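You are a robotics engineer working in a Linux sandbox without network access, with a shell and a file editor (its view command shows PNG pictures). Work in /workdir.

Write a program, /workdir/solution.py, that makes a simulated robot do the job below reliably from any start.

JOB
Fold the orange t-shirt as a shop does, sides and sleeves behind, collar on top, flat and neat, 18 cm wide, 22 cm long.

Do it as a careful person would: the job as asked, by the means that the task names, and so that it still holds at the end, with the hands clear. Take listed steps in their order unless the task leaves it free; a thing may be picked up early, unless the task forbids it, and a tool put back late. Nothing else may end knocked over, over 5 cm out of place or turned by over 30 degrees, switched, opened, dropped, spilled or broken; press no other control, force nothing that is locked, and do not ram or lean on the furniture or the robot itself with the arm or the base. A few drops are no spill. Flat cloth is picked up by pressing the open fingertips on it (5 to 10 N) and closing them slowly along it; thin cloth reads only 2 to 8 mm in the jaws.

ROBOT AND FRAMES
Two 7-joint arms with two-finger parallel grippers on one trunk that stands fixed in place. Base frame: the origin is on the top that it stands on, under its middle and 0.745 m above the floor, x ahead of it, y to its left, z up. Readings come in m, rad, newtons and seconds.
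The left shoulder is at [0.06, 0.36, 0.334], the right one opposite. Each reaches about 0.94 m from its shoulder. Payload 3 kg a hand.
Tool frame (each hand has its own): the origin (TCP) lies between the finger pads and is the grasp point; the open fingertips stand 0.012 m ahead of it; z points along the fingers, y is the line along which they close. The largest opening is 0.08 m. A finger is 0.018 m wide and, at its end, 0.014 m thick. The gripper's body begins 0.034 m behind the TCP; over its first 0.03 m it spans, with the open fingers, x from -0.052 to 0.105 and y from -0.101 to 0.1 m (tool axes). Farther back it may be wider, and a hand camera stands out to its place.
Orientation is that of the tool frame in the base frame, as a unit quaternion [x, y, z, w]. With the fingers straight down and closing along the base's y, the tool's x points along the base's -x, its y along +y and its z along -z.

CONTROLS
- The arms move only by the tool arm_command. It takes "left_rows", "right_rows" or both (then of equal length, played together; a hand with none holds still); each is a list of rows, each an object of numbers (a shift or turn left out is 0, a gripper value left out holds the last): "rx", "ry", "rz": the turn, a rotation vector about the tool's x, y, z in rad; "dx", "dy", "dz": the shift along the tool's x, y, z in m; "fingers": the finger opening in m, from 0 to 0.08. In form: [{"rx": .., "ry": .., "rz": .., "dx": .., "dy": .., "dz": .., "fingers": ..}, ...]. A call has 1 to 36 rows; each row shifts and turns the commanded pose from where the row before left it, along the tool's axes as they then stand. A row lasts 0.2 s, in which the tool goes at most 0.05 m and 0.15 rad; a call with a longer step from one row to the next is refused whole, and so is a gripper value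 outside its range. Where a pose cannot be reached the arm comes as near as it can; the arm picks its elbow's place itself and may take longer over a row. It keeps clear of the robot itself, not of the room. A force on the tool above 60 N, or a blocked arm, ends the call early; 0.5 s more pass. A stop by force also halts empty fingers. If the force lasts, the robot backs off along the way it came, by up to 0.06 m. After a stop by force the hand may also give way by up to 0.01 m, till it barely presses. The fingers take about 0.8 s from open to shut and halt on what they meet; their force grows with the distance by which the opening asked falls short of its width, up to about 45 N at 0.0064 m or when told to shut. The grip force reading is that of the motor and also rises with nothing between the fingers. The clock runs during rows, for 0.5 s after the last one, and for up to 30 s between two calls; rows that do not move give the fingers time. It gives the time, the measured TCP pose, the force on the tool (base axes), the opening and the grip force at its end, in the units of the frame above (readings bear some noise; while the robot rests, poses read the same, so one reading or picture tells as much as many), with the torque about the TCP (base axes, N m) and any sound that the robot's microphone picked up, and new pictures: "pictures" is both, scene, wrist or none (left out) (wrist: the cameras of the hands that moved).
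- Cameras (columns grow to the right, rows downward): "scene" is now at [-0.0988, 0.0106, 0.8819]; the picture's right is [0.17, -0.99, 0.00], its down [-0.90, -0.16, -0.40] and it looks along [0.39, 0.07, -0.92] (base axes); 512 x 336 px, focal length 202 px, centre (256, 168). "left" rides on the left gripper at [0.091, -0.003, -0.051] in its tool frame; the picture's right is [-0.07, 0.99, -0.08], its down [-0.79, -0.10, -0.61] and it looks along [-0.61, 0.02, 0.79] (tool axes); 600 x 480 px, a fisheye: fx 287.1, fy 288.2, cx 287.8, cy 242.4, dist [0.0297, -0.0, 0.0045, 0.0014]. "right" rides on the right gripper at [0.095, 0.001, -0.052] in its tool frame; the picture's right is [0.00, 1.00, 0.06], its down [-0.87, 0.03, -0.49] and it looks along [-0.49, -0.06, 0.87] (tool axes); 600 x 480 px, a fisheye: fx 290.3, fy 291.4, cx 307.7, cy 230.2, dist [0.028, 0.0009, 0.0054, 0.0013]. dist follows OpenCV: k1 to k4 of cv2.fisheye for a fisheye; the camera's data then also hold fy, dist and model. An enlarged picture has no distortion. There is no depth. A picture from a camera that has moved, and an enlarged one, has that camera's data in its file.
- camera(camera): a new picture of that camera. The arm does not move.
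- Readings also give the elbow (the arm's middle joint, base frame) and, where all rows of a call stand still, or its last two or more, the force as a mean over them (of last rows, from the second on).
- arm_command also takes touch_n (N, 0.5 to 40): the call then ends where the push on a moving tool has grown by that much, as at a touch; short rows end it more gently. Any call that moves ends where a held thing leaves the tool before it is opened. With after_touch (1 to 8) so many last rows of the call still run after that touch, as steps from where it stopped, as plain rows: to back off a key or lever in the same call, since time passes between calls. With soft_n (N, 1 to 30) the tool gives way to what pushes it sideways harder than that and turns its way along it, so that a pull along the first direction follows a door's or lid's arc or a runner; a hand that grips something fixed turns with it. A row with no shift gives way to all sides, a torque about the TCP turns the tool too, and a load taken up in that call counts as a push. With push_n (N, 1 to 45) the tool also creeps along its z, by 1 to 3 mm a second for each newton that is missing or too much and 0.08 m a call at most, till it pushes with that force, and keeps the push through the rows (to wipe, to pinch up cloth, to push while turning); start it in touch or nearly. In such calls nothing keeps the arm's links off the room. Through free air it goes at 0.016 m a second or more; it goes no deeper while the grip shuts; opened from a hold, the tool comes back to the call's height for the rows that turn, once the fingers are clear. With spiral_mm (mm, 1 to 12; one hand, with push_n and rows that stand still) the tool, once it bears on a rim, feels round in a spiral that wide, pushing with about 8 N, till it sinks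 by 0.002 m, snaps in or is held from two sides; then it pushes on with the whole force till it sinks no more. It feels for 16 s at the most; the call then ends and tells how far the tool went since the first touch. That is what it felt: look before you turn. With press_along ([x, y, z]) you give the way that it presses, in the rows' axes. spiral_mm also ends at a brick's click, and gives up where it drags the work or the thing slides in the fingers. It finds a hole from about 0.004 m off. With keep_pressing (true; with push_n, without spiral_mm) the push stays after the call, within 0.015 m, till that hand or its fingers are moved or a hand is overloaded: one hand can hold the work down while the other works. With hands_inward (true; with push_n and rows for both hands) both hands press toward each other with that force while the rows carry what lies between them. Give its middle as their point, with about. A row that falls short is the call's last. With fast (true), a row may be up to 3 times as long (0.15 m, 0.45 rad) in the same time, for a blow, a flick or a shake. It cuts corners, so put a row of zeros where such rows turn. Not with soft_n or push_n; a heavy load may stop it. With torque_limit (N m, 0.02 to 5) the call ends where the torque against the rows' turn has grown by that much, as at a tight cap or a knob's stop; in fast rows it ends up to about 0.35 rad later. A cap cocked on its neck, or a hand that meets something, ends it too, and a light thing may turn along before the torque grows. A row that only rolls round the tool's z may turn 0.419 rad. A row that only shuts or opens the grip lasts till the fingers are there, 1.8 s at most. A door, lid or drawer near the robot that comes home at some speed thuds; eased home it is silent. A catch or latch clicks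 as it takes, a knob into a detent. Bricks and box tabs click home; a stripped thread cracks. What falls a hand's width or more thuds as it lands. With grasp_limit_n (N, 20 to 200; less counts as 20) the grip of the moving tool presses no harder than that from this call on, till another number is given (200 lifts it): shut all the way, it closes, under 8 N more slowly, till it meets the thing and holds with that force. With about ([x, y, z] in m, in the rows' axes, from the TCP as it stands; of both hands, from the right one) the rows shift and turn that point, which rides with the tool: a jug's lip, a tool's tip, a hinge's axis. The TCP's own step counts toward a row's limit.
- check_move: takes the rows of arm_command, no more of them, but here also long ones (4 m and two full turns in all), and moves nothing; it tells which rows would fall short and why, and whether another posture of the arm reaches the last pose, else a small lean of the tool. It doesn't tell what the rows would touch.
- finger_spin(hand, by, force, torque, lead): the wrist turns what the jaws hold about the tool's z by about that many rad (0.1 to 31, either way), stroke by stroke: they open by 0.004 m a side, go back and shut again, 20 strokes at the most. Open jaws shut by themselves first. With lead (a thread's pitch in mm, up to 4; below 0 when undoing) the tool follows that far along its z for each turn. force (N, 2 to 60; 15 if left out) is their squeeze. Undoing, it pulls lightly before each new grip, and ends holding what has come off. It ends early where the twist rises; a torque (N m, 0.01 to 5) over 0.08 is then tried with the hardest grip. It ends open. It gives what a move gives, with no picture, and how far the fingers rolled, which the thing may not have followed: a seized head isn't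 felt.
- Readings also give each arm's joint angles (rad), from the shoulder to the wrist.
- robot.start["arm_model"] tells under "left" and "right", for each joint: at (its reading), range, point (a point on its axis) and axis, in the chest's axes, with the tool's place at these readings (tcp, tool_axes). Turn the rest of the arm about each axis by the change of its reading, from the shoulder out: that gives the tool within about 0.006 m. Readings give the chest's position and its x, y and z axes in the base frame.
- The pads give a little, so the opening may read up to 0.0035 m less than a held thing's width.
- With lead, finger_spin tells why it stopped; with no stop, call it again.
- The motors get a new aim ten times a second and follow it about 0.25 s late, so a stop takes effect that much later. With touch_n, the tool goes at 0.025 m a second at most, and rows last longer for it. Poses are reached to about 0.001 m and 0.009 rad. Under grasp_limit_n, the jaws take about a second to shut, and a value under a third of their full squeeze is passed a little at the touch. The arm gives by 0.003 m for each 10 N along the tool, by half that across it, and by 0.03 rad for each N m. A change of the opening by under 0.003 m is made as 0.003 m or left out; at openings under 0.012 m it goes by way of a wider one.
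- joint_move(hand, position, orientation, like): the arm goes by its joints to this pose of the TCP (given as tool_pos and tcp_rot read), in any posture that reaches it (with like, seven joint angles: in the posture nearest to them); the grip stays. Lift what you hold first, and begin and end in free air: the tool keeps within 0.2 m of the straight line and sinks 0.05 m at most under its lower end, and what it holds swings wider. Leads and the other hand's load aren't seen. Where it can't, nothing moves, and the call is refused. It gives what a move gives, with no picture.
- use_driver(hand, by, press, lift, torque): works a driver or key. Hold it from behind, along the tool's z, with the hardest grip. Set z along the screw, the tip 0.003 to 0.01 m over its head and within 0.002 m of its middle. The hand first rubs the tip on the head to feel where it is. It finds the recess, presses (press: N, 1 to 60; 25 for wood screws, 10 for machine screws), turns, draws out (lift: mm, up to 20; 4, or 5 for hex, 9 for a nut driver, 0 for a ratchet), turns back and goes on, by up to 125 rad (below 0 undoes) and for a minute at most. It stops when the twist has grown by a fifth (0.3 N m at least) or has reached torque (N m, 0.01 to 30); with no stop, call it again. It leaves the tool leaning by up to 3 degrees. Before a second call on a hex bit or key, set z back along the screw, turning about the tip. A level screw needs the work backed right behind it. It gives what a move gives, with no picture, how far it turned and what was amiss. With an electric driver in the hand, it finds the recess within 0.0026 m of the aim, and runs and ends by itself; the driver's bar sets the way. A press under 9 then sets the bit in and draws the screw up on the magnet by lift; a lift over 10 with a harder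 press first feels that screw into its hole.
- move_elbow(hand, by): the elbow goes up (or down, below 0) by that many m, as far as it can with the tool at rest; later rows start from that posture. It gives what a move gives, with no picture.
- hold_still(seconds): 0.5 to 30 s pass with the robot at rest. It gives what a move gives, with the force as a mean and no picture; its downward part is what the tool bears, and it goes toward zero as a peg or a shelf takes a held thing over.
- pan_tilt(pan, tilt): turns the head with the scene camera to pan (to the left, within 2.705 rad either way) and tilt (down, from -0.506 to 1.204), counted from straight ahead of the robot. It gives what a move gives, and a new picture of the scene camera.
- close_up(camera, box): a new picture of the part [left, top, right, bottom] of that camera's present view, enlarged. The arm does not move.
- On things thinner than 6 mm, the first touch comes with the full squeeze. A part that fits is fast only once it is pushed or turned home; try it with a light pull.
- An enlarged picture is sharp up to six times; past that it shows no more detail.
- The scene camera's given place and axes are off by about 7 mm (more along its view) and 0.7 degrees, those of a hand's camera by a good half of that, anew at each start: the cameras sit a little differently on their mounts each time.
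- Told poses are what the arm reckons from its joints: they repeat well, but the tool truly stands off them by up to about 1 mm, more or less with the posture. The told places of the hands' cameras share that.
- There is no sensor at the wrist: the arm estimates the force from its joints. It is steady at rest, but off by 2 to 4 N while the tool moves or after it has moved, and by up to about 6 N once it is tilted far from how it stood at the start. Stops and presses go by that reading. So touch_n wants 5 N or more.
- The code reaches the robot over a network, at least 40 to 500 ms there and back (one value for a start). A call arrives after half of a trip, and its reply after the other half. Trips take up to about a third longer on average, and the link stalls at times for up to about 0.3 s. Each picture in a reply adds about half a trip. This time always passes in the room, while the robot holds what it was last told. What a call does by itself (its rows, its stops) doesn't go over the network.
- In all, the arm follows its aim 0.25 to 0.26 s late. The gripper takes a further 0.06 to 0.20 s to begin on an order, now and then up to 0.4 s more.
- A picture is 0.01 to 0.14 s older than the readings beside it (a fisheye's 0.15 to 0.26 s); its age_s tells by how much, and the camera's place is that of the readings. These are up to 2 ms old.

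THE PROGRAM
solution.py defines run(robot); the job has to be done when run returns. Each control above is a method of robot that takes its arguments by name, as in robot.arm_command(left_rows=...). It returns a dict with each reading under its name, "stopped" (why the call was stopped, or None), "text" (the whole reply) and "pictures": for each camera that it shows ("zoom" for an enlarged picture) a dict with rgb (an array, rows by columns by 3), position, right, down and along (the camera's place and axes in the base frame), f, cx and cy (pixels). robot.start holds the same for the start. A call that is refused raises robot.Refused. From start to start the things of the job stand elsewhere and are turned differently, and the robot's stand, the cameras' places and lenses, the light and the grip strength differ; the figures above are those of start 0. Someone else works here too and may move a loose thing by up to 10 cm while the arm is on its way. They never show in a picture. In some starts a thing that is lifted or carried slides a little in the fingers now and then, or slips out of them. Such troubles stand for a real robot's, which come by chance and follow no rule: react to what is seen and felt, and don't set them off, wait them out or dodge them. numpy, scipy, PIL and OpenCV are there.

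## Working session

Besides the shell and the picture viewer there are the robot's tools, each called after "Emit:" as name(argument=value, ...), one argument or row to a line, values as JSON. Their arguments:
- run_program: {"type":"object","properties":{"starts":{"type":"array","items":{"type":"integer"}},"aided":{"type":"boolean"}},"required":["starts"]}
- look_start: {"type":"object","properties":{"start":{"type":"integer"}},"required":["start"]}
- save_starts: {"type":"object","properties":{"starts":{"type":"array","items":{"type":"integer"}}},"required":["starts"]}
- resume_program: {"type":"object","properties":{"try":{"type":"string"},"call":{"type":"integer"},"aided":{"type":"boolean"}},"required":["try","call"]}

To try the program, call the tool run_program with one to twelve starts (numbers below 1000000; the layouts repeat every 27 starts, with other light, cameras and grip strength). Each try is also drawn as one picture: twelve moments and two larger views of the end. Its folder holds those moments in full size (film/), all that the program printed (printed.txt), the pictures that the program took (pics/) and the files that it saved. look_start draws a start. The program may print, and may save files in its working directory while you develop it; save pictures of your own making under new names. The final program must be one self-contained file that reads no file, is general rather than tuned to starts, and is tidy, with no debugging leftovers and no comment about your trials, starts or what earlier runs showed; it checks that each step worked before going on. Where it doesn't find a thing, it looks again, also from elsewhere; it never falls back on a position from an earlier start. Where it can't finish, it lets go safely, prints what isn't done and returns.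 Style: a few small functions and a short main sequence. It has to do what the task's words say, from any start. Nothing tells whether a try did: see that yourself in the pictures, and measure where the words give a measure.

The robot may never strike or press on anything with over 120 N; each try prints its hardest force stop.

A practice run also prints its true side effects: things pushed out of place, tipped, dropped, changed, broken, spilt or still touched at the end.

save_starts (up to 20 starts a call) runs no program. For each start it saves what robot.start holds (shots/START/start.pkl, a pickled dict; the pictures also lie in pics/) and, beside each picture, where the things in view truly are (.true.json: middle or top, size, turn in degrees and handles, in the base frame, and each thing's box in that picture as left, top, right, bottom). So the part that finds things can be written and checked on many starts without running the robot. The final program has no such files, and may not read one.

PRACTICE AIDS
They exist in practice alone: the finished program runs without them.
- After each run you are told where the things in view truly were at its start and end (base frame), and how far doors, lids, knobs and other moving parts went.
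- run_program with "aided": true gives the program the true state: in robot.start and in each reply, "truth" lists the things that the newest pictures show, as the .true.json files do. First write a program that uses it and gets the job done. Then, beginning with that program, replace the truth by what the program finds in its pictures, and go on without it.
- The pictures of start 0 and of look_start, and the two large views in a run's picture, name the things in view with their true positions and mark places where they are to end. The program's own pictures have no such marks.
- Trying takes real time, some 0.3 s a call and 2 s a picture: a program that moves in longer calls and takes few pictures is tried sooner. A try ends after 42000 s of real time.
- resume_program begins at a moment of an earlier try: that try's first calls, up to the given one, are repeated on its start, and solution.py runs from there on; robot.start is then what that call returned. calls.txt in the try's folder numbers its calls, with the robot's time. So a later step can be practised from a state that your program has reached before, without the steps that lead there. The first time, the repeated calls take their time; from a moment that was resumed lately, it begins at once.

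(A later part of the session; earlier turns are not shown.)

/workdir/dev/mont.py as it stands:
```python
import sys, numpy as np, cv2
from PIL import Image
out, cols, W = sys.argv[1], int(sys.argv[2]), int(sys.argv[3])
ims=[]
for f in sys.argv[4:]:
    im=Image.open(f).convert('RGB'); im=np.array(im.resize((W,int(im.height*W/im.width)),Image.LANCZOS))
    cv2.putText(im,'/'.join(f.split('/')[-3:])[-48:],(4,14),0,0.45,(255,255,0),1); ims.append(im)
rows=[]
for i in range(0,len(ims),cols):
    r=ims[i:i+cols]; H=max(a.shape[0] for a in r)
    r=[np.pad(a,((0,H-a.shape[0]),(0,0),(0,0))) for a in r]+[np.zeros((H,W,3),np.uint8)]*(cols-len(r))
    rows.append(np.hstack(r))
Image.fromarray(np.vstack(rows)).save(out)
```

```bash
cd /workdir && OMP_NUM_THREADS=1 python dev/acc.py 022; python dev/rect.py 022; python dev/sm.py 022 | cut -c1-220
```

```text
start8107 pinch ['4.4/6.1', '64.9/64.5', '4.4/4.4', '6.9/7.6'] end ['6.5/7.3'] half ['210'] said ['16.7', '22.8', '16.6', '22.5'] []
     W 146 L 211 top 30 ang 27 neck [105,-4,10] own [[91,-13,0],[100,-6,6],[10,51,8],[17,-69,0]]
start8310 pinch ['4.9/4.3', '64.0/64.3', '4.1/4.3', '8.1/8.1'] end ['7.8/7.8'] half ['217'] said ['17.4', '23.0', '17.5', '22.8'] []
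     W 153 L 207 top 31 ang 25 neck [105,-11,12] own [[88,-21,0],[108,-13,4],[0,39,8],[15,-64,0]]
start8489 pinch ['4.4/3.6', '6.8/6.8', '64.4/65.2', '6.0/6.8'] end ['5.2/6.8'] half ['220'] said ['18.3', '23.0', '18.7', '23.0'] []
     W 159 L 205 top 30 ang 23 neck [96,-14,15] own [[93,-7,0],[88,-14,6],[-9,39,7],[18,-56,0]]
start8690 pinch ['5.5/6.3', '7.0/8.4', '64.6/65.2', '7.6/10.3'] end ['7.4/9.9'] half ['216'] said ['18.2', '22.9', '18.1', '23.0'] []
     W 155 L 216 top 31 ang 31 neck [99,-9,17] own [[96,-1,1],[103,-11,1],[-2,52,8],[16,-60,1]]
start8869 pinch ['6.2/7.0', '6.2/8.6', '65.1/64.4', '7.0/8.6'] end ['7.0/8.2'] half ['211'] said ['18.8', '22.9', '18.7', '22.9'] []
     W 150 L 212 top 34 ang 24 neck [98,10,15] own [[84,-20,1],[105,-15,1],[10,40,9],[-14,-51,0]]
start9050 pinch ['5.7/4.2', '6.8/6.8'] end ['6.5/6.8'] half ['218'] said ['19.2', '23.1', '19.4', '23.3'] []
     W 175 L 210 top 28 ang 26 neck [100,-1,17] own [[87,-3,1],[98,-14,1],[10,50,9],[2,-57,1]]
start9236 pinch ['4.1/5.1', '7.5/7.5'] end ['7.1/7.1'] half ['221'] said ['17.5', '23.0', '17.8', '23.5'] []
     W 163 L 196 top 32 ang 28 neck [103,-9,14] own [[93,-7,0],[104,-5,6],[6,37,7],[15,-67,0]]
start9429 pinch ['6.8/6.2', '8.0/8.4'] end ['7.4/8.4'] half ['209'] said ['16.6', '22.4', '16.9', '22.1'] []
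     W 145 L 212 top 33 ang 33 neck [99,-5,22] own [[94,-21,1],[106,-5,3],[3,43,9],[10,-77,1]]
start9630 pinch ['4.4/4.8', '6.6/7.7'] end ['6.5/7.7'] half ['212'] said ['19.5', '21.9', '19.1', '21.9'] []
     W 144 L 208 top 42 ang 36 neck [99,6,17] own [[99,-28,1],[98,-28,4],[-2,40,11],[-13,-17,0]]
start9827 pinch ['4.1/4.3', '6.6/7.0'] end ['6.5/6.8'] half ['218'] said ['18.4', '23.2', '18.5', '23.2'] []
     W 164 L 204 top 30 ang 26 neck [103,-18,13] own [[92,-2,1],[108,-5,4],[-4,52,8],[23,-59,0]]
start9998 pinch ['5.4/4.7', '7.2/7.2'] end ['6.8/7.2'] half ['216'] said ['18.7', '22.5', '18.7', '22.9'] []
     W 148 L 215 top 33 ang 24 neck [96,0,11] own [[86,-10,1],[108,-14,2],[17,57,10],[-4,-48,1]]
start10195 pinch ['5.3/5.0', '7.5/6.5'] end ['7.3/6.5'] half ['219'] said ['19.0', '23.0', '19.0', '22.9'] []
     W 162 L 212 top 28 ang 29 neck [99,8,12] own [[92,0,0],[105,-3,4],[22,46,8],[1,-61,0]]multiprocessing.pool.RemoteTraceback: 
"""
Traceback (most recent call last):
  File "/workdir/dev/acc.py", line 11, in one
    m=least_squares(lambda m:np.r_[np.concatenate([off_outline(Shirt(F,1.0,m),*v) for v in V])/0.003,m/MOUNT_SPREAD],np.zeros(6),loss='cauchy',x_scale=MOUNT_SPREAD).x
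      ~~~~~~~~~~~~~^^^^^^^^^^^^^^^^^^^^^^^^^^^^^^^^^^^^^^^^^^^^^^^^^^^^^^^^^^^^^^^^^^^^^^^^^^^^^^^^^^^^^^^^^^^^^^^^^^^^^^^^^^^^^^^^^^^^^^^^^^^^^^^^^^^^^^^^^^^^^^^^^
  File "/workdir/dev/acc.py", line 11, in <lambda>
    m=least_squares(lambda m:np.r_[np.concatenate([off_outline(Shirt(F,1.0,m),*v) for v in V])/0.003,m/MOUNT_SPREAD],np.zeros(6),loss='cauchy',x_scale=MOUNT_SPREAD).x
                                                   ^^^^^^^^^^^
NameError: name 'off_outline' is not defined
"""

The above exception was the direct cause of the following exception:

Traceback (most recent call last):
  File "/workdir/dev/acc.py", line 22, in <module>
    rs=sorted([r for r in Pool(8).map(one,[R for a in sys.argv[1:] for R in glob.glob(f'runs/{a}_start*')]) if r],key=lambda r:r[:2])
                          ~~~~~~~~~~~^^^^^^^^^^^^^^^^^^^^^^^^^^^^^^^^^^^^^^^^^^^^^^^^^^^^^^^^^^^^^^^^^^^^^^
NameError: name 'off_outline' is not defined
```

View /workdir/dev/m1.png

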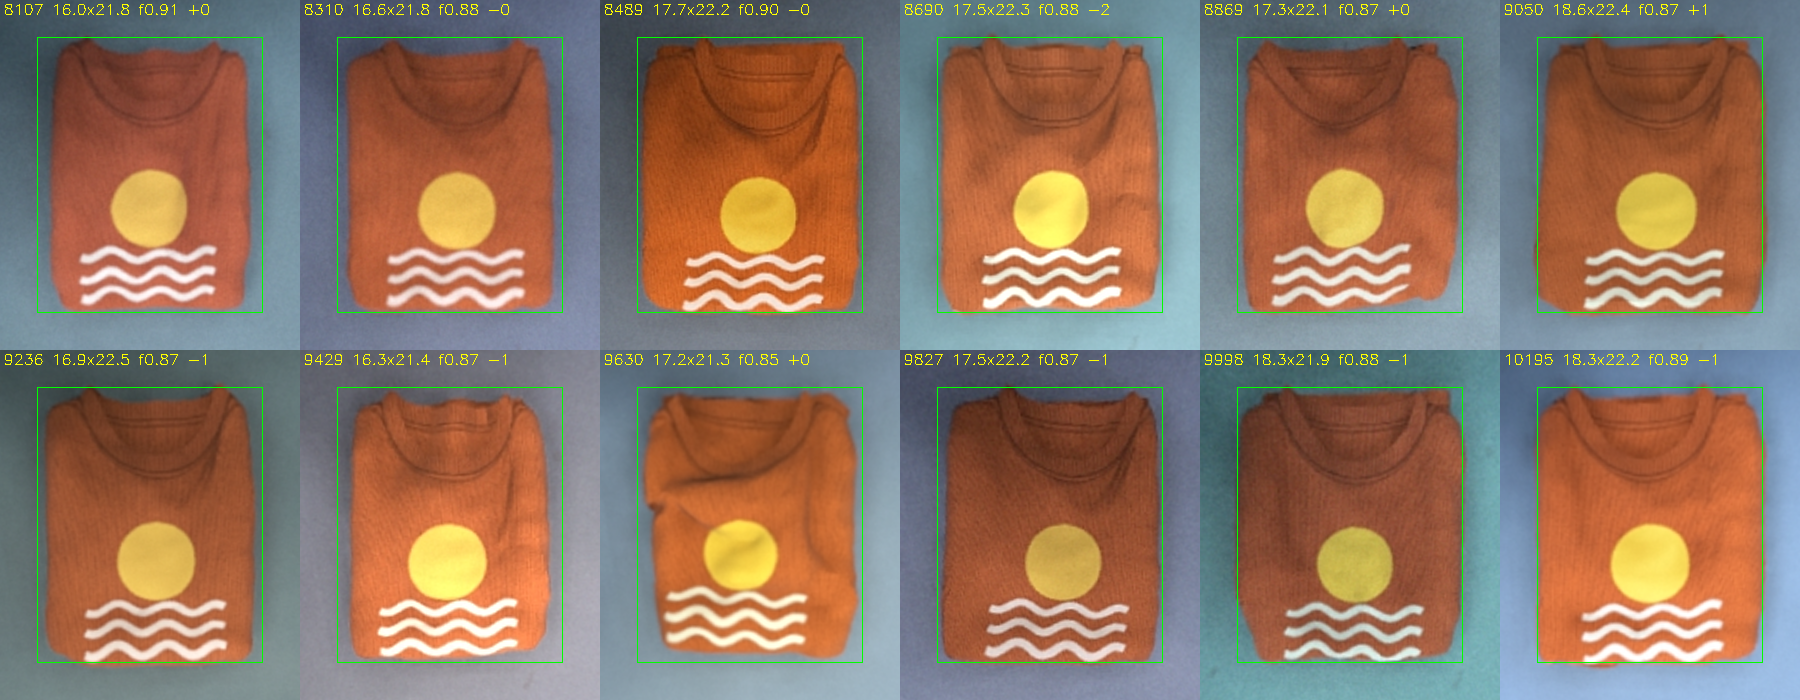

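```bash
cd /workdir && cat dev/acc.py; cat runs/022_start9630/log.txt | cut -c1-260 | grep -v '^     own'
```

```text
# size of the folded shirt, with the camera's mount calibrated on the true open shirt
import sys,glob,re,pickle; sys.path.insert(0,'/workdir/dev')
from top import *
from main import *
from multiprocessing import Pool
def one(R):
    T=[json.loads(l) for l in open(R+'/truth.jsonl')]; t=T[0]; z0=t['neck'][2]-0.001; log=open(R+'/log.txt').read()
    if 'check' not in log: return None
    c=np.array(t['own_corners']); hem=(c[0]+c[1])/2; d=np.array(t['neck'])-hem; F=Frame(np.r_[hem[:2],z0+0.002],np.arctan2(d[1],d[0]))
    fs=sorted(glob.glob(R+'/pics/*left.png')); V=[(p,cloth_edge(p)) for p in map(load,fs[1:4])]
    m=least_squares(lambda m:np.r_[np.concatenate([off_outline(Shirt(F,1.0,m),*v) for v in V])/0.003,m/MOUNT_SPREAD],np.zeros(6),loss='cauchy',x_scale=MOUNT_SPREAD).x
    pic=load(fs[-1]); pts=on_table(pic,cloth_edge(pic),z0+0.012,m); ang=np.radians(float(re.findall(r'SPOT.*ang (\S+)',log)[-1]))
    cc,wh,a=cv2.minAreaRect(pts[:,:2].astype(np.float32)); G=Frame([*cc,z0],ang+(np.radians(a)-ang+np.pi/4)%(np.pi/2)-np.pi/4); P=G.local(pts); L,W,_=np.ptp(P,axis=0)
    mid=P[abs(P[:,0])<0.08,1]; Wm=np.median(mid[mid>0])-np.median(mid[mid<0]); mid=P[abs(P[:,1])<0.07,0]; Lm=np.median(mid[mid>0])-np.median(mid[mid<0])
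    e=T[-1]; C=G.local(np.array(e['corners'])); own=G.local(np.array(e['own_corners'])); neck=G.local(np.array(e['neck']))
    near=P[cKDTree(P[:,:2]).query(C[:,:2])[1]]; out=np.mean(np.linalg.norm(near[:,:2],axis=1)-np.linalg.norm(C[:,:2],axis=1))
    S=Frame(np.array(re.findall(r'SPOT \[(.*?)\]',log)[-1].split(),float),ang)
    tr=[S.local(np.array(t['own_corners'][0]))[1] for t in T if t['tag'].startswith('carry/fold_sides')][-3:]
    v=re.findall('VARIANT (.*)',log)
    return (v[0] if v else ''),R[5:],1000*np.array([W,L,Wm,Lm,e['top_z']-z0,C[:,2].mean(),out,neck[1],own[0,1]-neck[1],own[1,1]-neck[1],own[0,0]-neck[0],own[1,0]-neck[0],own[3,0],*tr])
if __name__=='__main__':
    rs=sorted([r for r in Pool(8).map(one,[R for a in sys.argv[1:] for R in glob.glob(f'runs/{a}_start*')]) if r],key=lambda r:r[:2])
    print(' '*16,*['%4s'%h for h in 'W L Wmed Lmed top rimz out neck hemL hemR alL alR slv out apex end'.split()])
    for v in sorted({r[0] for r in rs}):
        g=[r for r in rs if r[0]==v]
        for r in g: print('%-16s'%r[1],*['%4.0f'%x for x in r[2]])
        print('%-16s'%'  mean',*['%4.0f'%x for x in np.mean([r[2] for r in g],0)],v)
CWD /workdir/runs/022_start9630
#1 _run_code t=3.6 real=3  l [0.3456, 0.5132, 0.3244] F[0.3, 0.0, -0.2] w0.0801 | r [0.3296, -0.2701, 0.3595] F[0.1, -0.8, -1.0] w0.0649
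#3 survey/make_room/take_waist t=9.5 real=7  l [0.4225, 0.2436, 0.3706] F[1.4, 0.1, -2.3] w0.0649 | r [0.3298, -0.2698, 0.3596] F[0.1, -0.9, -0.9] w0.0649
#4 picture/survey/make_room/take_waist t=10.3 real=10  l [0.4224, 0.2438, 0.3707] F[1.4, 0.1, -2.3] w0.0649 | r [0.3298, -0.2698, 0.3596] F[0.1, -0.9, -0.9] w0.0649
#5 survey/make_room/take_waist t=16.1 real=14  l [0.3072, 0.2437, 0.3701] F[1.8, -0.6, -1.8] w0.0649 | r [0.3298, -0.2698, 0.3596] F[0.1, -1.0, -0.9] w0.0649
#6 picture/survey/make_room/take_waist t=16.9 real=16  l [0.3073, 0.2437, 0.3701] F[1.9, -0.6, -1.8] w0.0649 | r [0.3298, -0.2698, 0.3596] F[0.1, -1.0, -1.0] w0.0649
#7 survey/make_room/take_waist t=19.0 real=18  l [0.4472, 0.2437, 0.2603] F[1.2, -2.0, -4.0] w0.0649 | r [0.3299, -0.2698, 0.3596] F[0.1, -1.1, -0.7] w0.0649
#8 picture/survey/make_room/take_waist t=19.8 real=19  l [0.4469, 0.2437, 0.2605] F[1.2, -1.8, -4.0] w0.0649 | r [0.3298, -0.2698, 0.3596] F[0.1, -0.9, -0.7] w0.0649
SURVEY [ 0.3945  0.2504 -0.0029] ang 1.4 scale 0.994 mount [-0.0003, 0.0002, -0.0016, -0.0033, 0.0054, -0.0017] corner [ 0.704 -0.024] 5.6 shift [0. 0.]
   ERR [ 2.275e+02 -2.000e-01  2.100e+00] 0.08
#9 take_waist t=24.5 real=24  l [0.3905, 0.3896, 0.2378] F[1.3, -2.0, -1.7] w0.0649 | r [0.3298, -0.2697, 0.3596] F[0.2, -0.9, -0.8] w0.0649
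#10 take_waist t=27.8 real=26  l [0.3905, 0.3897, 0.2378] F[1.5, -2.3, -1.8] w0.0649 | r [0.3977, 0.1108, 0.2366] F[-1.6, -1.5, 0.7] w0.0649
#11 take_waist t=29.6 real=28  l [0.3908, 0.3895, 0.1178] F[3.0, -2.0, -1.0] w0.0649 | r [0.3976, 0.1104, 0.1166] F[0.0, -0.1, 1.1] w0.0649
#12 picture/rim/lies_still t=30.4 real=30  l [0.3906, 0.3895, 0.118] F[3.1, -2.0, -1.1] w0.0649 | r [0.3974, 0.1105, 0.1167] F[0.1, -0.2, 1.0] w0.0649
STILL True 456 [3.8 5.3 5.7 6.3]
#13 to_height/pinch/take_waist t=32.0 real=31  l [0.3906, 0.3901, 0.042] F[2.6, -2.3, -1.1] w0.0649 | r [0.3975, 0.1104, 0.0418] F[0.2, -1.2, -0.3] w0.0649
#14 to_height/touch/pinch/take_waist t=35.1 real=72 touch l [0.3904, 0.39, 0.0078] F[3.6, 0.0, 4.6] w0.0649 | r [0.3975, 0.1102, 0.0419] F[0.1, -1.2, -0.2] w0.0649
#15 to_height/touch/pinch/take_waist t=38.1 real=145 touch l [0.3905, 0.39, 0.0081] F[3.7, 0.0, 1.4] w0.0649 | r [0.3975, 0.1106, 0.0085] F[-0.3, -1.3, 2.5] w0.0649
#16 pinch/take_waist t=51.9 real=533  l [0.3905, 0.3896, 0.0089] F[1.1, -3.0, 2.1] w0.0044 | r [0.3978, 0.1113, 0.0082] F[-0.7, -0.5, 5.3] w0.0048
SPOT [ 0.5617  0.2482 -0.0074] ang 5.6
#17 carry/fold_in_half t=54.5 real=610  l [0.4462, 0.392, 0.1239] F[1.1, -0.9, -2.1] w0.0044 | r [0.4527, 0.1112, 0.124] F[0.1, -0.3, 0.2] w0.0048
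#18 carry/fold_in_half t=57.5 real=686  l [0.5482, 0.3872, 0.2472] F[2.8, -0.7, 1.7] w0.0044 | r [0.5754, 0.1086, 0.2477] F[-0.9, -0.6, -0.5] w0.0048
#19 carry/fold_in_half t=61.9 real=810  l [0.3274, 0.3658, 0.0227] F[4.7, -0.7, -1.3] w0.0044 | r [0.3543, 0.087, 0.0225] F[-1.1, -0.6, 1.4] w0.0046
#20 release/fold_in_half t=63.3 real=840  l [0.3269, 0.3658, 0.0232] F[3.0, -1.2, 0.2] w0.0284 | r [0.3543, 0.087, 0.0225] F[-1.1, -1.0, 1.1] w0.0275
#21 release/fold_in_half t=65.1 real=864  l [0.3171, 0.3649, 0.0731] F[3.0, -0.5, -1.0] w0.0284 | r [0.3443, 0.0858, 0.0721] F[-0.9, -0.9, -0.6] w0.0275
#22 to_height/park/release/fold_in_half t=67.5 real=866  l [0.317, 0.365, 0.3003] F[3.2, -0.7, -1.5] w0.0655 | r [0.3439, 0.086, 0.3006] F[-0.7, -0.5, 0.2] w0.0646
#23 park/release/fold_in_half t=70.5 real=868  l [0.3171, 0.3649, 0.3] F[3.1, -0.6, -1.3] w0.0655 | r [0.33, -0.2697, 0.3603] F[-1.3, 0.4, -0.5] w0.0646
#24 park/release/fold_in_half t=72.3 real=870  l [0.3603, 0.3609, 0.3602] F[1.1, -0.4, -2.3] w0.0655 | r [0.33, -0.2696, 0.3604] F[-1.2, 0.2, -0.6] w0.0646
#27 find_fold/take_side t=76.5 real=874  l [0.4626, 0.2391, 0.3229] F[1.0, -0.2, -1.4] w0.0655 | r [0.33, -0.2697, 0.3604] F[-1.2, 0.2, -0.5] w0.0646
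#28 picture/rim/find_fold t=77.3 real=875  l [0.4624, 0.2391, 0.3229] F[1.0, -0.3, -1.4] w0.0655 | r [0.33, -0.2696, 0.3604] F[-1.2, 0.1, -0.3] w0.0646
MEASURE [ 0.313  0.208 -0.007] ang 6.8 lo [  -7. -204.] hi [212. 219.] rel [-122.  -15.] 1.2
   LOCAL own [[202, 175, 2], [195, -148, 2], [86, -159, 1], [95, 186, 1]] neck [196, 6, 7] corners [[202, 175, 2], [29, 206, 9], [17, -180, 2], [195, -148, 2]] top 29
#29 swing/take_side/_run_code t=81.0 real=878  l [0.5009, 0.1522, 0.2325] F[2.4, -1.2, -1.2] w0.0655 | r [0.33, -0.2696, 0.3604] F[-1.1, 0.3, -0.6] w0.0646
#30 take_side t=84.7 real=881  l [0.5008, 0.1523, 0.2324] F[2.5, -1.1, -1.1] w0.0655 | r [0.3373, 0.1329, 0.2322] F[0.2, -0.3, -0.4] w0.0646
#31 take_side t=86.5 real=882  l [0.5008, 0.1519, 0.1121] F[3.2, -0.4, 0.2] w0.0655 | r [0.3375, 0.1325, 0.1122] F[-0.2, -0.8, 0.9] w0.0646
#32 picture/rim/lies_still t=87.2 real=884  l [0.5009, 0.1519, 0.1125] F[3.3, -0.4, 0.3] w0.0655 | r [0.3374, 0.1324, 0.1119] F[-0.3, -1.0, 1.1] w0.0646
STILL True 328 [ 4.2  5.3  6.1 13.7]
#33 to_height/pinch/take_side t=88.9 real=889  l [0.5003, 0.1521, 0.0369] F[2.8, -0.7, -1.2] w0.0655 | r [0.3377, 0.1332, 0.0369] F[-0.4, -0.8, 1.4] w0.0646
#34 to_height/touch/pinch/take_side t=91.6 real=911 touch l [0.5011, 0.1519, 0.0107] F[1.5, -0.2, 2.3] w0.0673 | r [0.3378, 0.1331, 0.0371] F[-0.1, -0.8, 1.2] w0.0646
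#35 to_height/touch/pinch/take_side t=94.3 real=959 touch l [0.5008, 0.1521, 0.0113] F[2.1, -0.9, 0.3] w0.0636 | r [0.3378, 0.1336, 0.012] F[0.2, -0.6, 4.0] w0.0646
#36 pinch/take_side t=98.4 real=1056  l [0.5008, 0.1517, 0.0105] F[-0.2, -1.1, 7.4] w0.0066 | r [0.3383, 0.1338, 0.0117] F[0.4, 0.3, 7.2] w0.0077
SPOT [ 0.4481  0.1918 -0.0049] ang 34.2
#37 carry/fold_sides t=102.4 real=1149  l [0.4931, 0.2088, 0.2888] F[1.8, -0.2, -2.1] w0.0066 | r [0.3301, 0.1903, 0.2896] F[1.2, -0.6, 0.4] w0.0077
#38 carry/fold_sides t=105.6 real=1214  l [0.5625, 0.1474, 0.3701] F[1.6, 0.0, -1.4] w0.0065 | r [0.4276, 0.0564, 0.3708] F[0.4, -0.5, 0.3] w0.0077
#39 carry/fold_sides t=110.2 real=1308  l [0.4306, 0.3432, 0.137] F[4.8, -1.6, -1.5] w0.0065 | r [0.2951, 0.2494, 0.1362] F[0.5, -0.6, 0.1] w0.0077
#40 carry/fold_sides t=112.0 real=1343  l [0.4552, 0.3072, 0.1668] F[1.1, -2.6, -0.5] w0.0065 | r [0.3192, 0.2146, 0.1657] F[0.1, 0.5, -1.3] w0.0077
#41 carry/fold_sides t=115.2 real=1408  l [0.5359, 0.1894, 0.0324] F[-0.6, -1.7, -1.5] w0.0065 | r [0.4013, 0.0953, 0.0334] F[-0.6, -0.2, 0.7] w0.0077
#42 release/fold_sides t=116.6 real=1431  l [0.5359, 0.1895, 0.0324] F[0.0, -1.2, -1.7] w0.0284 | r [0.4011, 0.0954, 0.0333] F[-1.3, -0.7, 0.8] w0.0275
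#43 release/fold_sides t=118.4 real=1452  l [0.5419, 0.181, 0.0826] F[1.0, -1.3, -2.1] w0.0284 | r [0.4066, 0.0876, 0.0829] F[-1.0, -0.1, -0.3] w0.0275
#44 to_height/park/release/fold_sides t=120.6 real=1453  l [0.5412, 0.1793, 0.3006] F[-0.4, -0.1, -1.0] w0.0655 | r [0.4062, 0.088, 0.3015] F[-0.7, -0.2, 0.9] w0.0646
#45 park/release/fold_sides t=123.5 real=1455  l [0.5412, 0.1791, 0.3003] F[-0.2, -0.5, -0.8] w0.0655 | r [0.3335, -0.2692, 0.3617] F[-1.3, -1.1, 0.5] w0.0646
#46 park/release/fold_sides t=126.5 real=1457  l [0.3604, 0.3592, 0.3607] F[1.8, 0.2, -0.8] w0.0655 | r [0.3332, -0.269, 0.3618] F[-1.4, -1.1, 0.7] w0.0646
#47 find_fold/check_size t=131.3 real=1460  l [0.4736, 0.2078, 0.325] F[1.7, 0.2, -2.4] w0.0655 | r [0.3332, -0.2692, 0.3618] F[-1.3, -0.8, 0.8] w0.0646
#48 picture/rim/find_fold t=132.1 real=1461  l [0.4735, 0.208, 0.325] F[1.7, 0.2, -2.4] w0.0655 | r [0.3332, -0.2692, 0.3618] F[-1.3, -0.9, 0.7] w0.0646
MEASURE [ 0.365  0.132 -0.005] ang 25.8 lo [-12. -82.] hi [207. 112.] rel [-102.   -3.] -8.4
   LOCAL own [[192, 4, 0], [191, 2, 3], [79, 52, 10], [78, -5, -1]] neck [185, 36, 17] corners [[185, 106, 7], [-21, 68, 19], [-5, -69, 31], [195, -50, 10]] top 42
#49 pat_flat t=134.8 real=1463  l [0.3686, 0.1634, 0.0503] F[1.3, -1.5, 0.7] w0.0801 | r [0.3331, -0.2693, 0.3618] F[-1.4, -0.8, 0.6] w0.0646
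#50 to_height/touch/pat_flat t=137.9 real=1495 touch l [0.3689, 0.1635, 0.0165] F[3.6, -1.2, 3.6] w0.0799 | r [0.3332, -0.2691, 0.3618] F[-1.2, -0.9, 0.6] w0.0646
#51 pat_flat t=139.7 real=1513  l [0.3653, 0.1622, 0.0687] F[2.8, -0.5, -2.3] w0.0801 | r [0.3332, -0.269, 0.3618] F[-1.3, -0.9, 0.5] w0.0646
#52 pat_flat t=141.3 real=1514  l [0.3885, 0.1151, 0.0488] F[1.1, -1.1, -0.8] w0.0801 | r [0.3332, -0.2692, 0.3618] F[-1.4, -0.9, 0.7] w0.0646
#53 to_height/touch/pat_flat t=144.4 real=1547 touch l [0.3892, 0.1154, 0.0155] F[1.8, -2.1, 4.4] w0.0801 | r [0.3332, -0.2692, 0.3618] F[-1.3, -0.9, 0.6] w0.0646
#54 pat_flat t=146.2 real=1563  l [0.3889, 0.1151, 0.0688] F[1.2, -1.0, 0.0] w0.0801 | r [0.3332, -0.269, 0.3618] F[-1.2, -1.1, 0.6] w0.0646
#55 find_fold/check_size t=148.8 real=1564  l [0.4715, 0.2072, 0.3249] F[1.5, -1.9, -1.8] w0.0801 | r [0.3332, -0.2691, 0.3617] F[-1.2, -0.7, 0.4] w0.0646
#56 picture/rim/find_fold t=149.6 real=1566  l [0.4716, 0.2068, 0.3248] F[1.5, -1.8, -1.8] w0.0801 | r [0.3332, -0.2691, 0.3618] F[-1.2, -0.9, 0.4] w0.0646
MEASURE [ 0.361  0.131 -0.005] ang 26.8 lo [ -9. -81.] hi [210. 110.] rel [-106.   -1.] -7.4
   LOCAL own [[194, 0, 0], [192, -1, 3], [83, 51, 10], [81, -8, -1]] neck [188, 33, 16] corners [[189, 103, 6], [-17, 70, 13], [-2, -73, 15], [196, -53, 10]] top 41
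#57 to_height/park t=151.3 real=1567  l [0.4715, 0.2067, 0.2995] F[2.8, -1.8, 0.7] w0.0649 | r [0.3333, -0.2692, 0.3001] F[-1.3, 0.3, 0.2] w0.0646
#58 park t=152.9 real=1568  l [0.4714, 0.2065, 0.2996] F[2.8, -1.8, 0.7] w0.0649 | r [0.3295, -0.27, 0.3601] F[0.2, -1.0, -0.6] w0.0646
#59 park t=157.7 real=1571  l [0.3589, 0.3578, 0.3609] F[1.3, -2.1, -2.4] w0.0649 | r [0.3296, -0.27, 0.3599] F[0.2, -1.1, -0.6] w0.0646
```

View /workdir/runs/022_start9630/film.png

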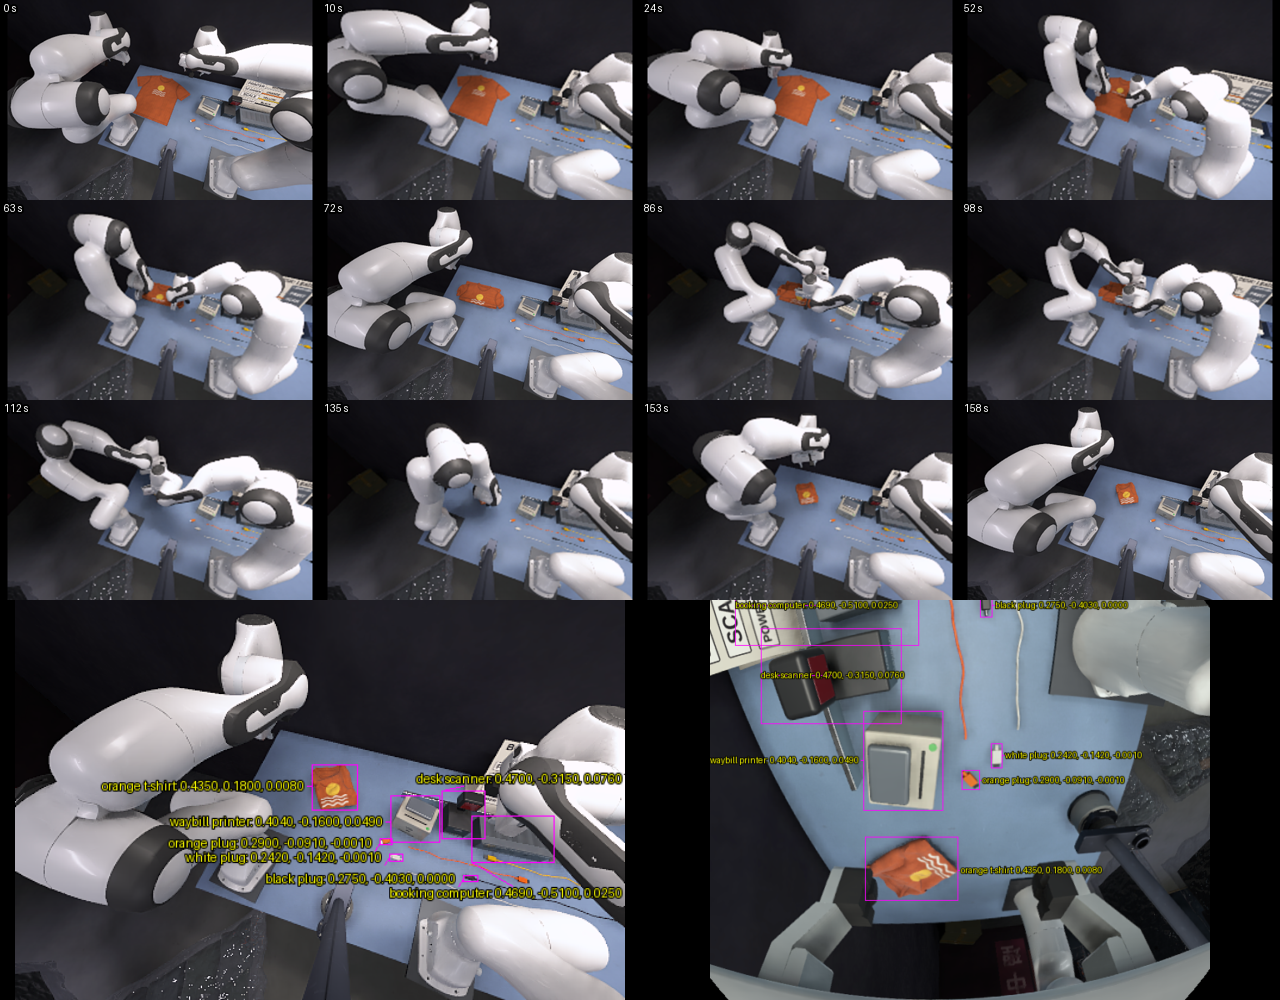

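```bash
cd /workdir && sed -i 's/off_outline(Shirt(F,1.0,m),\*v)/gaps(on_table(*v,F.origin[2],m),outline(Shirt(F,1.0,m)))/' dev/acc.py && OMP_NUM_THREADS=1 python dev/acc.py 022; python dev/mont.py dev/m2.png 4 450 $(for s in 8107 8310 8489 8690 8869 9050 9236 9429 9630 9827 9998 10195; do echo runs/022_start$s/measure1.png; done); grep -h -A1 'MEASURE' runs/022_start*/log.txt | grep -v '^--' | cut -c1-200 | head -0; for s in 8107 8310 8489 8690 8869 9050 9236 9429 9630 9827 9998 10195; do echo $s; grep -m1 -A1 MEASURE runs/022_start$s/log.txt | cut -c1-200; done
```

```text
                    W    L Wmed Lmed  top rimz  out neck hemL hemR  alL  alR  slv  out apex  end
022_start10195    187  228  184  209   28   12   -0    5   -7  -10   -8    5   -3   -6   -6   -7
022_start9236     174  232  170  208   32   11   -0   -5    2    4   -9    1   13    7    2  -13
022_start9429     171  224  165  204   33    9   -1   -2  -16    0   -5    7    7   -4   -4  -28
022_start9630     176  218  167  197   42   12   -2    5  -34  -34    1   -0  -13  -18  -18  -28
022_start9827     181  231  175  207   30   12   -1  -18   15   13  -10    6   16    5    1  -10
022_start9998     189  226  182  210   33   10   -1   -2  -10  -13  -10   13   -3   -7  -11  -18
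  mean            180  226  174  206   33   11   -1   -3   -8   -7   -7    5    3   -4   -6  -17 
022_start8107     168  229  164  216   30   14   -1   -0  -10   -2  -14   -4   15   -6   -6  -18
022_start8310     176  231  172  208   31   11   -1   -5  -11   -1  -16    4   14  -11  -13  -19
  mean            172  230  168  212   30   12   -1   -3  -10   -2  -15   -0   15   -8   -9  -19 pinch1
022_start8489     182  229  178  212   30    8   -0  -13    7   -1   -2   -8   17   -2   -6  -10
022_start8690     181  230  177  207   31   14    1   -5    9   -2   -3    3   18    4    3   -2
022_start8869     179  228  175  207   34   13    0   13  -30  -25  -14    7  -13  -19  -20  -24
  mean            180  229  177  209   32   12    0   -2   -5   -9   -6    1    7   -5   -8  -12 pinch2
022_start9050     192  231  185  210   28   11   -1   -7   -1  -13  -14   -3   -2    3    1   -7
  mean            192  231  185  210   28   11   -1   -7   -1  -13  -14   -3   -2    3    1   -7 still
8107
MEASURE [ 0.357  0.094 -0.01 ] ang -2.9 lo [  -7. -211.] hi [210. 205.] rel [-110.   -2.] 0.8
   LOCAL own [[188, 165, 2], [193, -155, 2], [77, -172, 2], [90, 179, 2]] neck [198, -1, 6] corners [[188, 165, 2], [-2, 163, 8], [24, -202, 6], [193, -155, 2]] top 30
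8310
MEASURE [ 0.354  0.156 -0.009] ang -7.1 lo [  -7. -222.] hi [217. 231.] rel [-118.    4.] -0.8
   LOCAL own [[203, 166, 3], [206, -161, 3], [76, -188, 2], [93, 210, 2]] neck [203, -9, 9] corners [[203, 166, 3], [31, 198, 10], [35, -206, 4], [206, -161, 3]] top 31
8489
MEASURE [ 0.332  0.089 -0.003] ang -3.9 lo [  -7. -227.] hi [220. 221.] rel [-120.    0.] 0.1
   LOCAL own [[209, 161, 2], [171, -125, 2], [79, -185, 2], [95, 181, 2]] neck [203, -7, 7] corners [[209, 161, 2], [30, 203, 11], [41, -214, 5], [145, -183, 12]] top 28
8690
MEASURE [ 0.351  0.143 -0.005] ang 3.3 lo [  -6. -204.] hi [216. 238.] rel [-116.  -18.] 0.7
   LOCAL own [[211, 176, 2], [201, -150, 2], [75, -166, 2], [96, 197, 2]] neck [200, 7, 7] corners [[211, 176, 2], [41, 219, 3], [20, -187, 3], [201, -150, 2]] top 30
8869
MEASURE [ 0.293  0.074 -0.008] ang -2.9 lo [  -6. -203.] hi [211. 220.] rel [-114.  -19.] 1.3
   LOCAL own [[201, 180, 3], [200, -143, 3], [75, -160, 3], [86, 204, 3]] neck [196, 10, 9] corners [[201, 180, 3], [37, 218, 7], [11, -183, 7], [200, -143, 3]] top 31
9050
MEASURE [ 0.346  0.156 -0.01 ] ang 2.4 lo [  -6. -231.] hi [218. 222.] rel [-117.    2.] 1.7
   LOCAL own [[202, 159, 3], [187, -162, 8], [82, -195, 3], [89, 185, 3]] neck [203, -3, 8] corners [[207, 156, 12], [33, 192, 3], [25, -198, 4], [187, -162, 8]] top 32
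9236
MEASURE [ 0.282  0.132 -0.01 ] ang -0.3 lo [  -7. -243.] hi [221. 240.] rel [-122.    2.] -0.4
   LOCAL own [[202, 161, 3], [202, -166, 3], [75, -199, 2], [90, 196, 2]] neck [203, -9, 9] corners [[202, 161, 3], [32, 202, 11], [20, -207, 13], [202, -166, 3]] top 34
9429
MEASURE [ 0.332  0.238 -0.006] ang 6.0 lo [  -8. -200.] hi [209. 196.] rel [-116.    5.] -0.9
   LOCAL own [[198, 166, 3], [200, -164, 3], [75, -182, 3], [82, 180, 3]] neck [195, -2, 9] corners [[198, 166, 3], [23, 191, 9], [1, -166, 5], [200, -164, 3]] top 34
9630
MEASURE [ 0.313  0.208 -0.007] ang 6.8 lo [  -7. -204.] hi [212. 219.] rel [-122.  -15.] 1.2
   LOCAL own [[202, 175, 2], [195, -148, 2], [86, -159, 1], [95, 186, 1]] neck [196, 6, 7] corners [[202, 175, 2], [29, 206, 9], [17, -180, 2], [195, -148, 2]] top 29
9827
MEASURE [ 0.268  0.111 -0.008] ang 1.3 lo [  -7. -226.] hi [218. 224.] rel [-121.    2.] 1.1
   LOCAL own [[200, 168, 3], [210, -159, 3], [78, -191, 2], [99, 188, 2]] neck [203, -13, 9] corners [[200, 168, 3], [35, 200, 10], [16, -199, 4], [210, -159, 3]] top 35
9998
MEASURE [ 0.356  0.093 -0.005] ang -3.9 lo [  -6. -221.] hi [216. 228.] rel [-115.   -0.] 0.2
   LOCAL own [[208, 171, 2], [214, -157, 2], [83, -183, 1], [87, 192, 1]] neck [200, -1, 7] corners [[208, 171, 2], [26, 205, 10], [18, -202, 10], [214, -157, 2]] top 26
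10195
MEASURE [ 0.331  0.095 -0.002] ang 3.8 lo [  -7. -241.] hi [219. 242.] rel [-121.   -1.] -0.4
   LOCAL own [[209, 164, 3], [210, -161, 3], [99, -201, 2], [128, 230, 5]] neck [204, 8, 8] corners [[209, 164, 3], [24, 197, 7], [35, -204, 11], [210, -161, 3]] top 35
```

View /workdir/dev/m2.png

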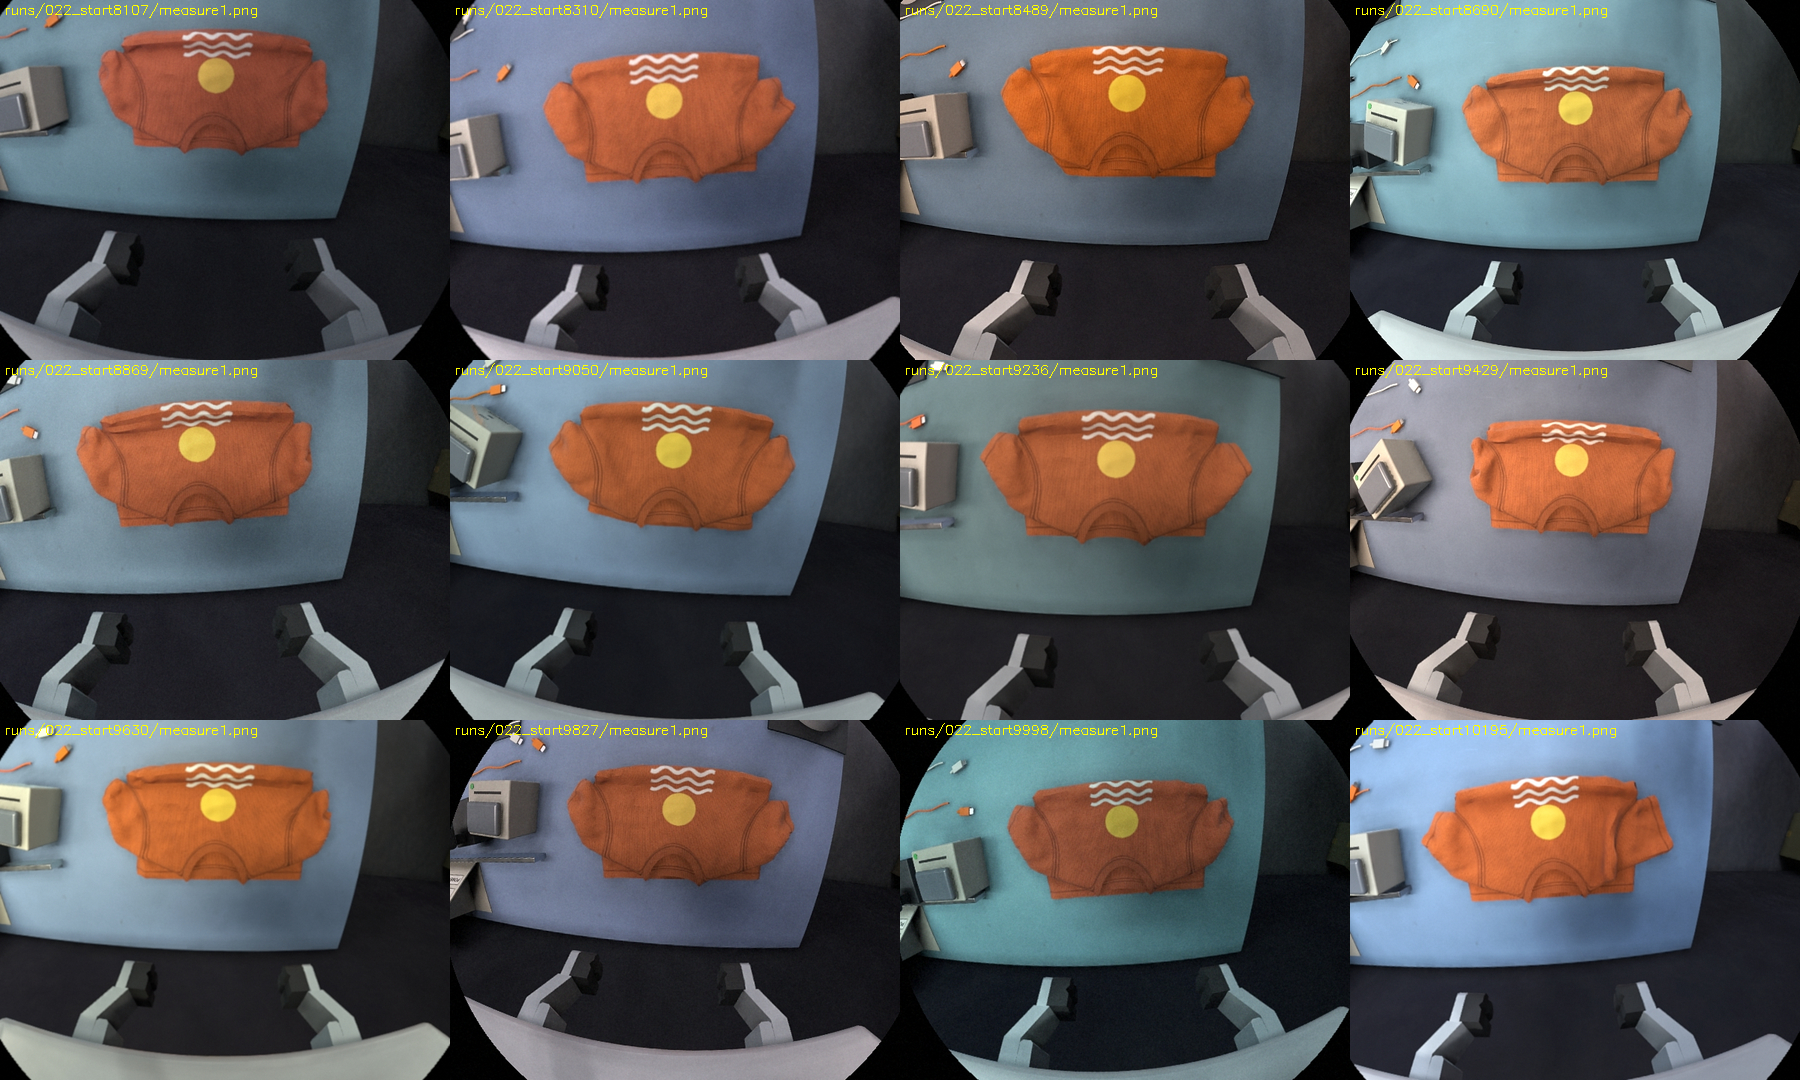

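```bash
cd /workdir && grep -n -A22 'def near_edge' dev/main_021.py; cat dev/top.py | head -30; ls runs/022_start9630/pics runs/021_start2700/pics runs/019_start1/pics | grep -v json; cat dev/rect.py
```

```text
import sys, json, pickle, numpy as np, cv2
from PIL import Image
sys.path.insert(0,'/workdir/dev')
from lib0 import project
def load(f):
    p=json.load(open(f[:-4]+'.json')); p={k:(np.array(v) if isinstance(v,list) else v) for k,v in p.items()}
    p['rgb']=np.array(Image.open(f).convert('RGB')); return p
def top(pic,z,xr=(-0.2,0.85),yr=(-0.5,0.65),res=0.002,grid=0.1):
    xs=np.arange(xr[1],xr[0],-res); ys=np.arange(yr[1],yr[0],-res)
    X,Y=np.meshgrid(xs,ys,indexing='ij')
    uv=project(pic,np.stack([X.ravel(),Y.ravel(),np.full(X.size,z)],1)).reshape(*X.shape,2).astype(np.float32)
    im=cv2.remap(pic['rgb'],uv[...,0],uv[...,1],cv2.INTER_CUBIC)
    if grid:
        for x in np.arange(np.ceil(xr[0]/grid)*grid,xr[1],grid):
            for y in np.arange(np.ceil(yr[0]/grid)*grid,yr[1],grid):
                cv2.drawMarker(im,(int(round((yr[1]-y)/res)),int(round((xr[1]-x)/res))),(0,255,0) if abs(x)>1e-6 and abs(y)>1e-6 else (255,0,255),cv2.MARKER_CROSS,5)
    return im
if __name__=='__main__':
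    ims=[]
    for s in map(int,sys.argv[1:]):
        d=pickle.load(open(f'shots/{s}/start.pkl','rb'))
        im=top(d['pictures']['scene'],-0.004,res=0.0025); cv2.putText(im,str(s),(5,25),0,0.8,(255,255,0),2); ims.append(im)
    Image.fromarray(np.vstack([np.hstack(ims[i:i+4]) for i in range(0,len(ims),4)])).save('dev/m.png')
runs/019_start1/pics:
000_left.png
000_right.png
000_scene.png
002_scene.png
005_left.png
008_left.png
010_left.png
020_scene.png
022_left.png
025_left.png
027_left.png
033_left.png
050_scene.png
051_zoom.png
053_left.png
059_left.png
066_left.png
081_left.png
086_scene.png
087_zoom.png

runs/021_start2700/pics:
000_left.png
000_right.png
000_scene.png
002_scene.png
005_left.png
008_left.png
010_left.png
020_scene.png
022_left.png
025_left.png
027_left.png
032_left.png
051_scene.png
052_zoom.png
054_left.png
060_left.png
082_left.png
099_left.png
103_scene.png
104_zoom.png

runs/022_start9630/pics:
000_left.png
000_right.png
000_scene.png
002_scene.png
005_left.png
008_left.png
010_left.png
016_left.png
034_scene.png
035_zoom.png
037_left.png
043_left.png
065_left.png
075_left.png
080_scene.png
081_zoom.png
import sys,glob,re,pickle,os; sys.path.insert(0,'/workdir/dev')
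from top import *
from main import *
def rect(R):
    log=open(R+'/log.txt').read()
    if 'check' not in log: return None
    o,a,s,m=pickle.load(open(R+'/shirt.pkl','rb')); pic=load(sorted(glob.glob(R+'/pics/*left.png'))[-1])
    ang=np.radians(float(re.findall(r'SPOT.*ang (\S+)',log)[-1])); z=o[2]+0.018
    pts=on_table(pic,cloth_edge(pic),z,m); c,wh,t=cv2.minAreaRect(pts[:,:2].astype(np.float32))
    F=Frame([*c,z],ang+(np.radians(t)-ang+np.pi/4)%(np.pi/2)-np.pi/4); L,W,_=np.ptp(F.local(pts),axis=0)
    axes=np.array([pic['right'],pic['down'],pic['along']]); p=dict(pic); p['position']=pic['position']+m[:3]@axes
    p['right'],p['down'],p['along']=Rotation.from_rotvec(m[3:]).apply(np.eye(3))@axes
    res=0.0008; A,B=np.meshgrid(np.arange(0.14,-0.14,-res),np.arange(0.12,-0.12,-res),indexing='ij')
    P=F.origin+np.c_[A.ravel(),B.ravel(),0*A.ravel()]@F.axes; uv=project(p,P).reshape(*A.shape,2).astype(np.float32)
    im=cv2.remap(pic['rgb'],uv[...,0],uv[...,1],cv2.INTER_CUBIC); fill=cv2.remap(cloth_mask(pic),uv[...,0],uv[...,1],0).sum()*res**2/L/W
    cv2.rectangle(im,(int(0.03/res),int(0.03/res)),(int(0.21/res),int(0.25/res)),(0,255,0),1)
    cv2.putText(im,'%s %.1fx%.1f f%.2f %+.0f'%(R.split('start')[-1],100*W,100*L,fill,np.degrees(F.angle-ang)),(3,14),0,0.5,(255,255,0),1)
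    return im
ims=[i for i in (rect(R) for r in sys.argv[1:] for R in sorted(glob.glob(f'runs/{r}_start*'),key=lambda r:int(r.split('start')[-1]))) if i is not None]
n=min(len(ims),6) if len(ims)>8 else 4; ims+=[0*ims[0]]*(-len(ims)%n)
Image.fromarray(np.vstack([np.hstack(ims[i:i+n]) for i in range(0,len(ims),n)])).save('dev/m1.png')
```

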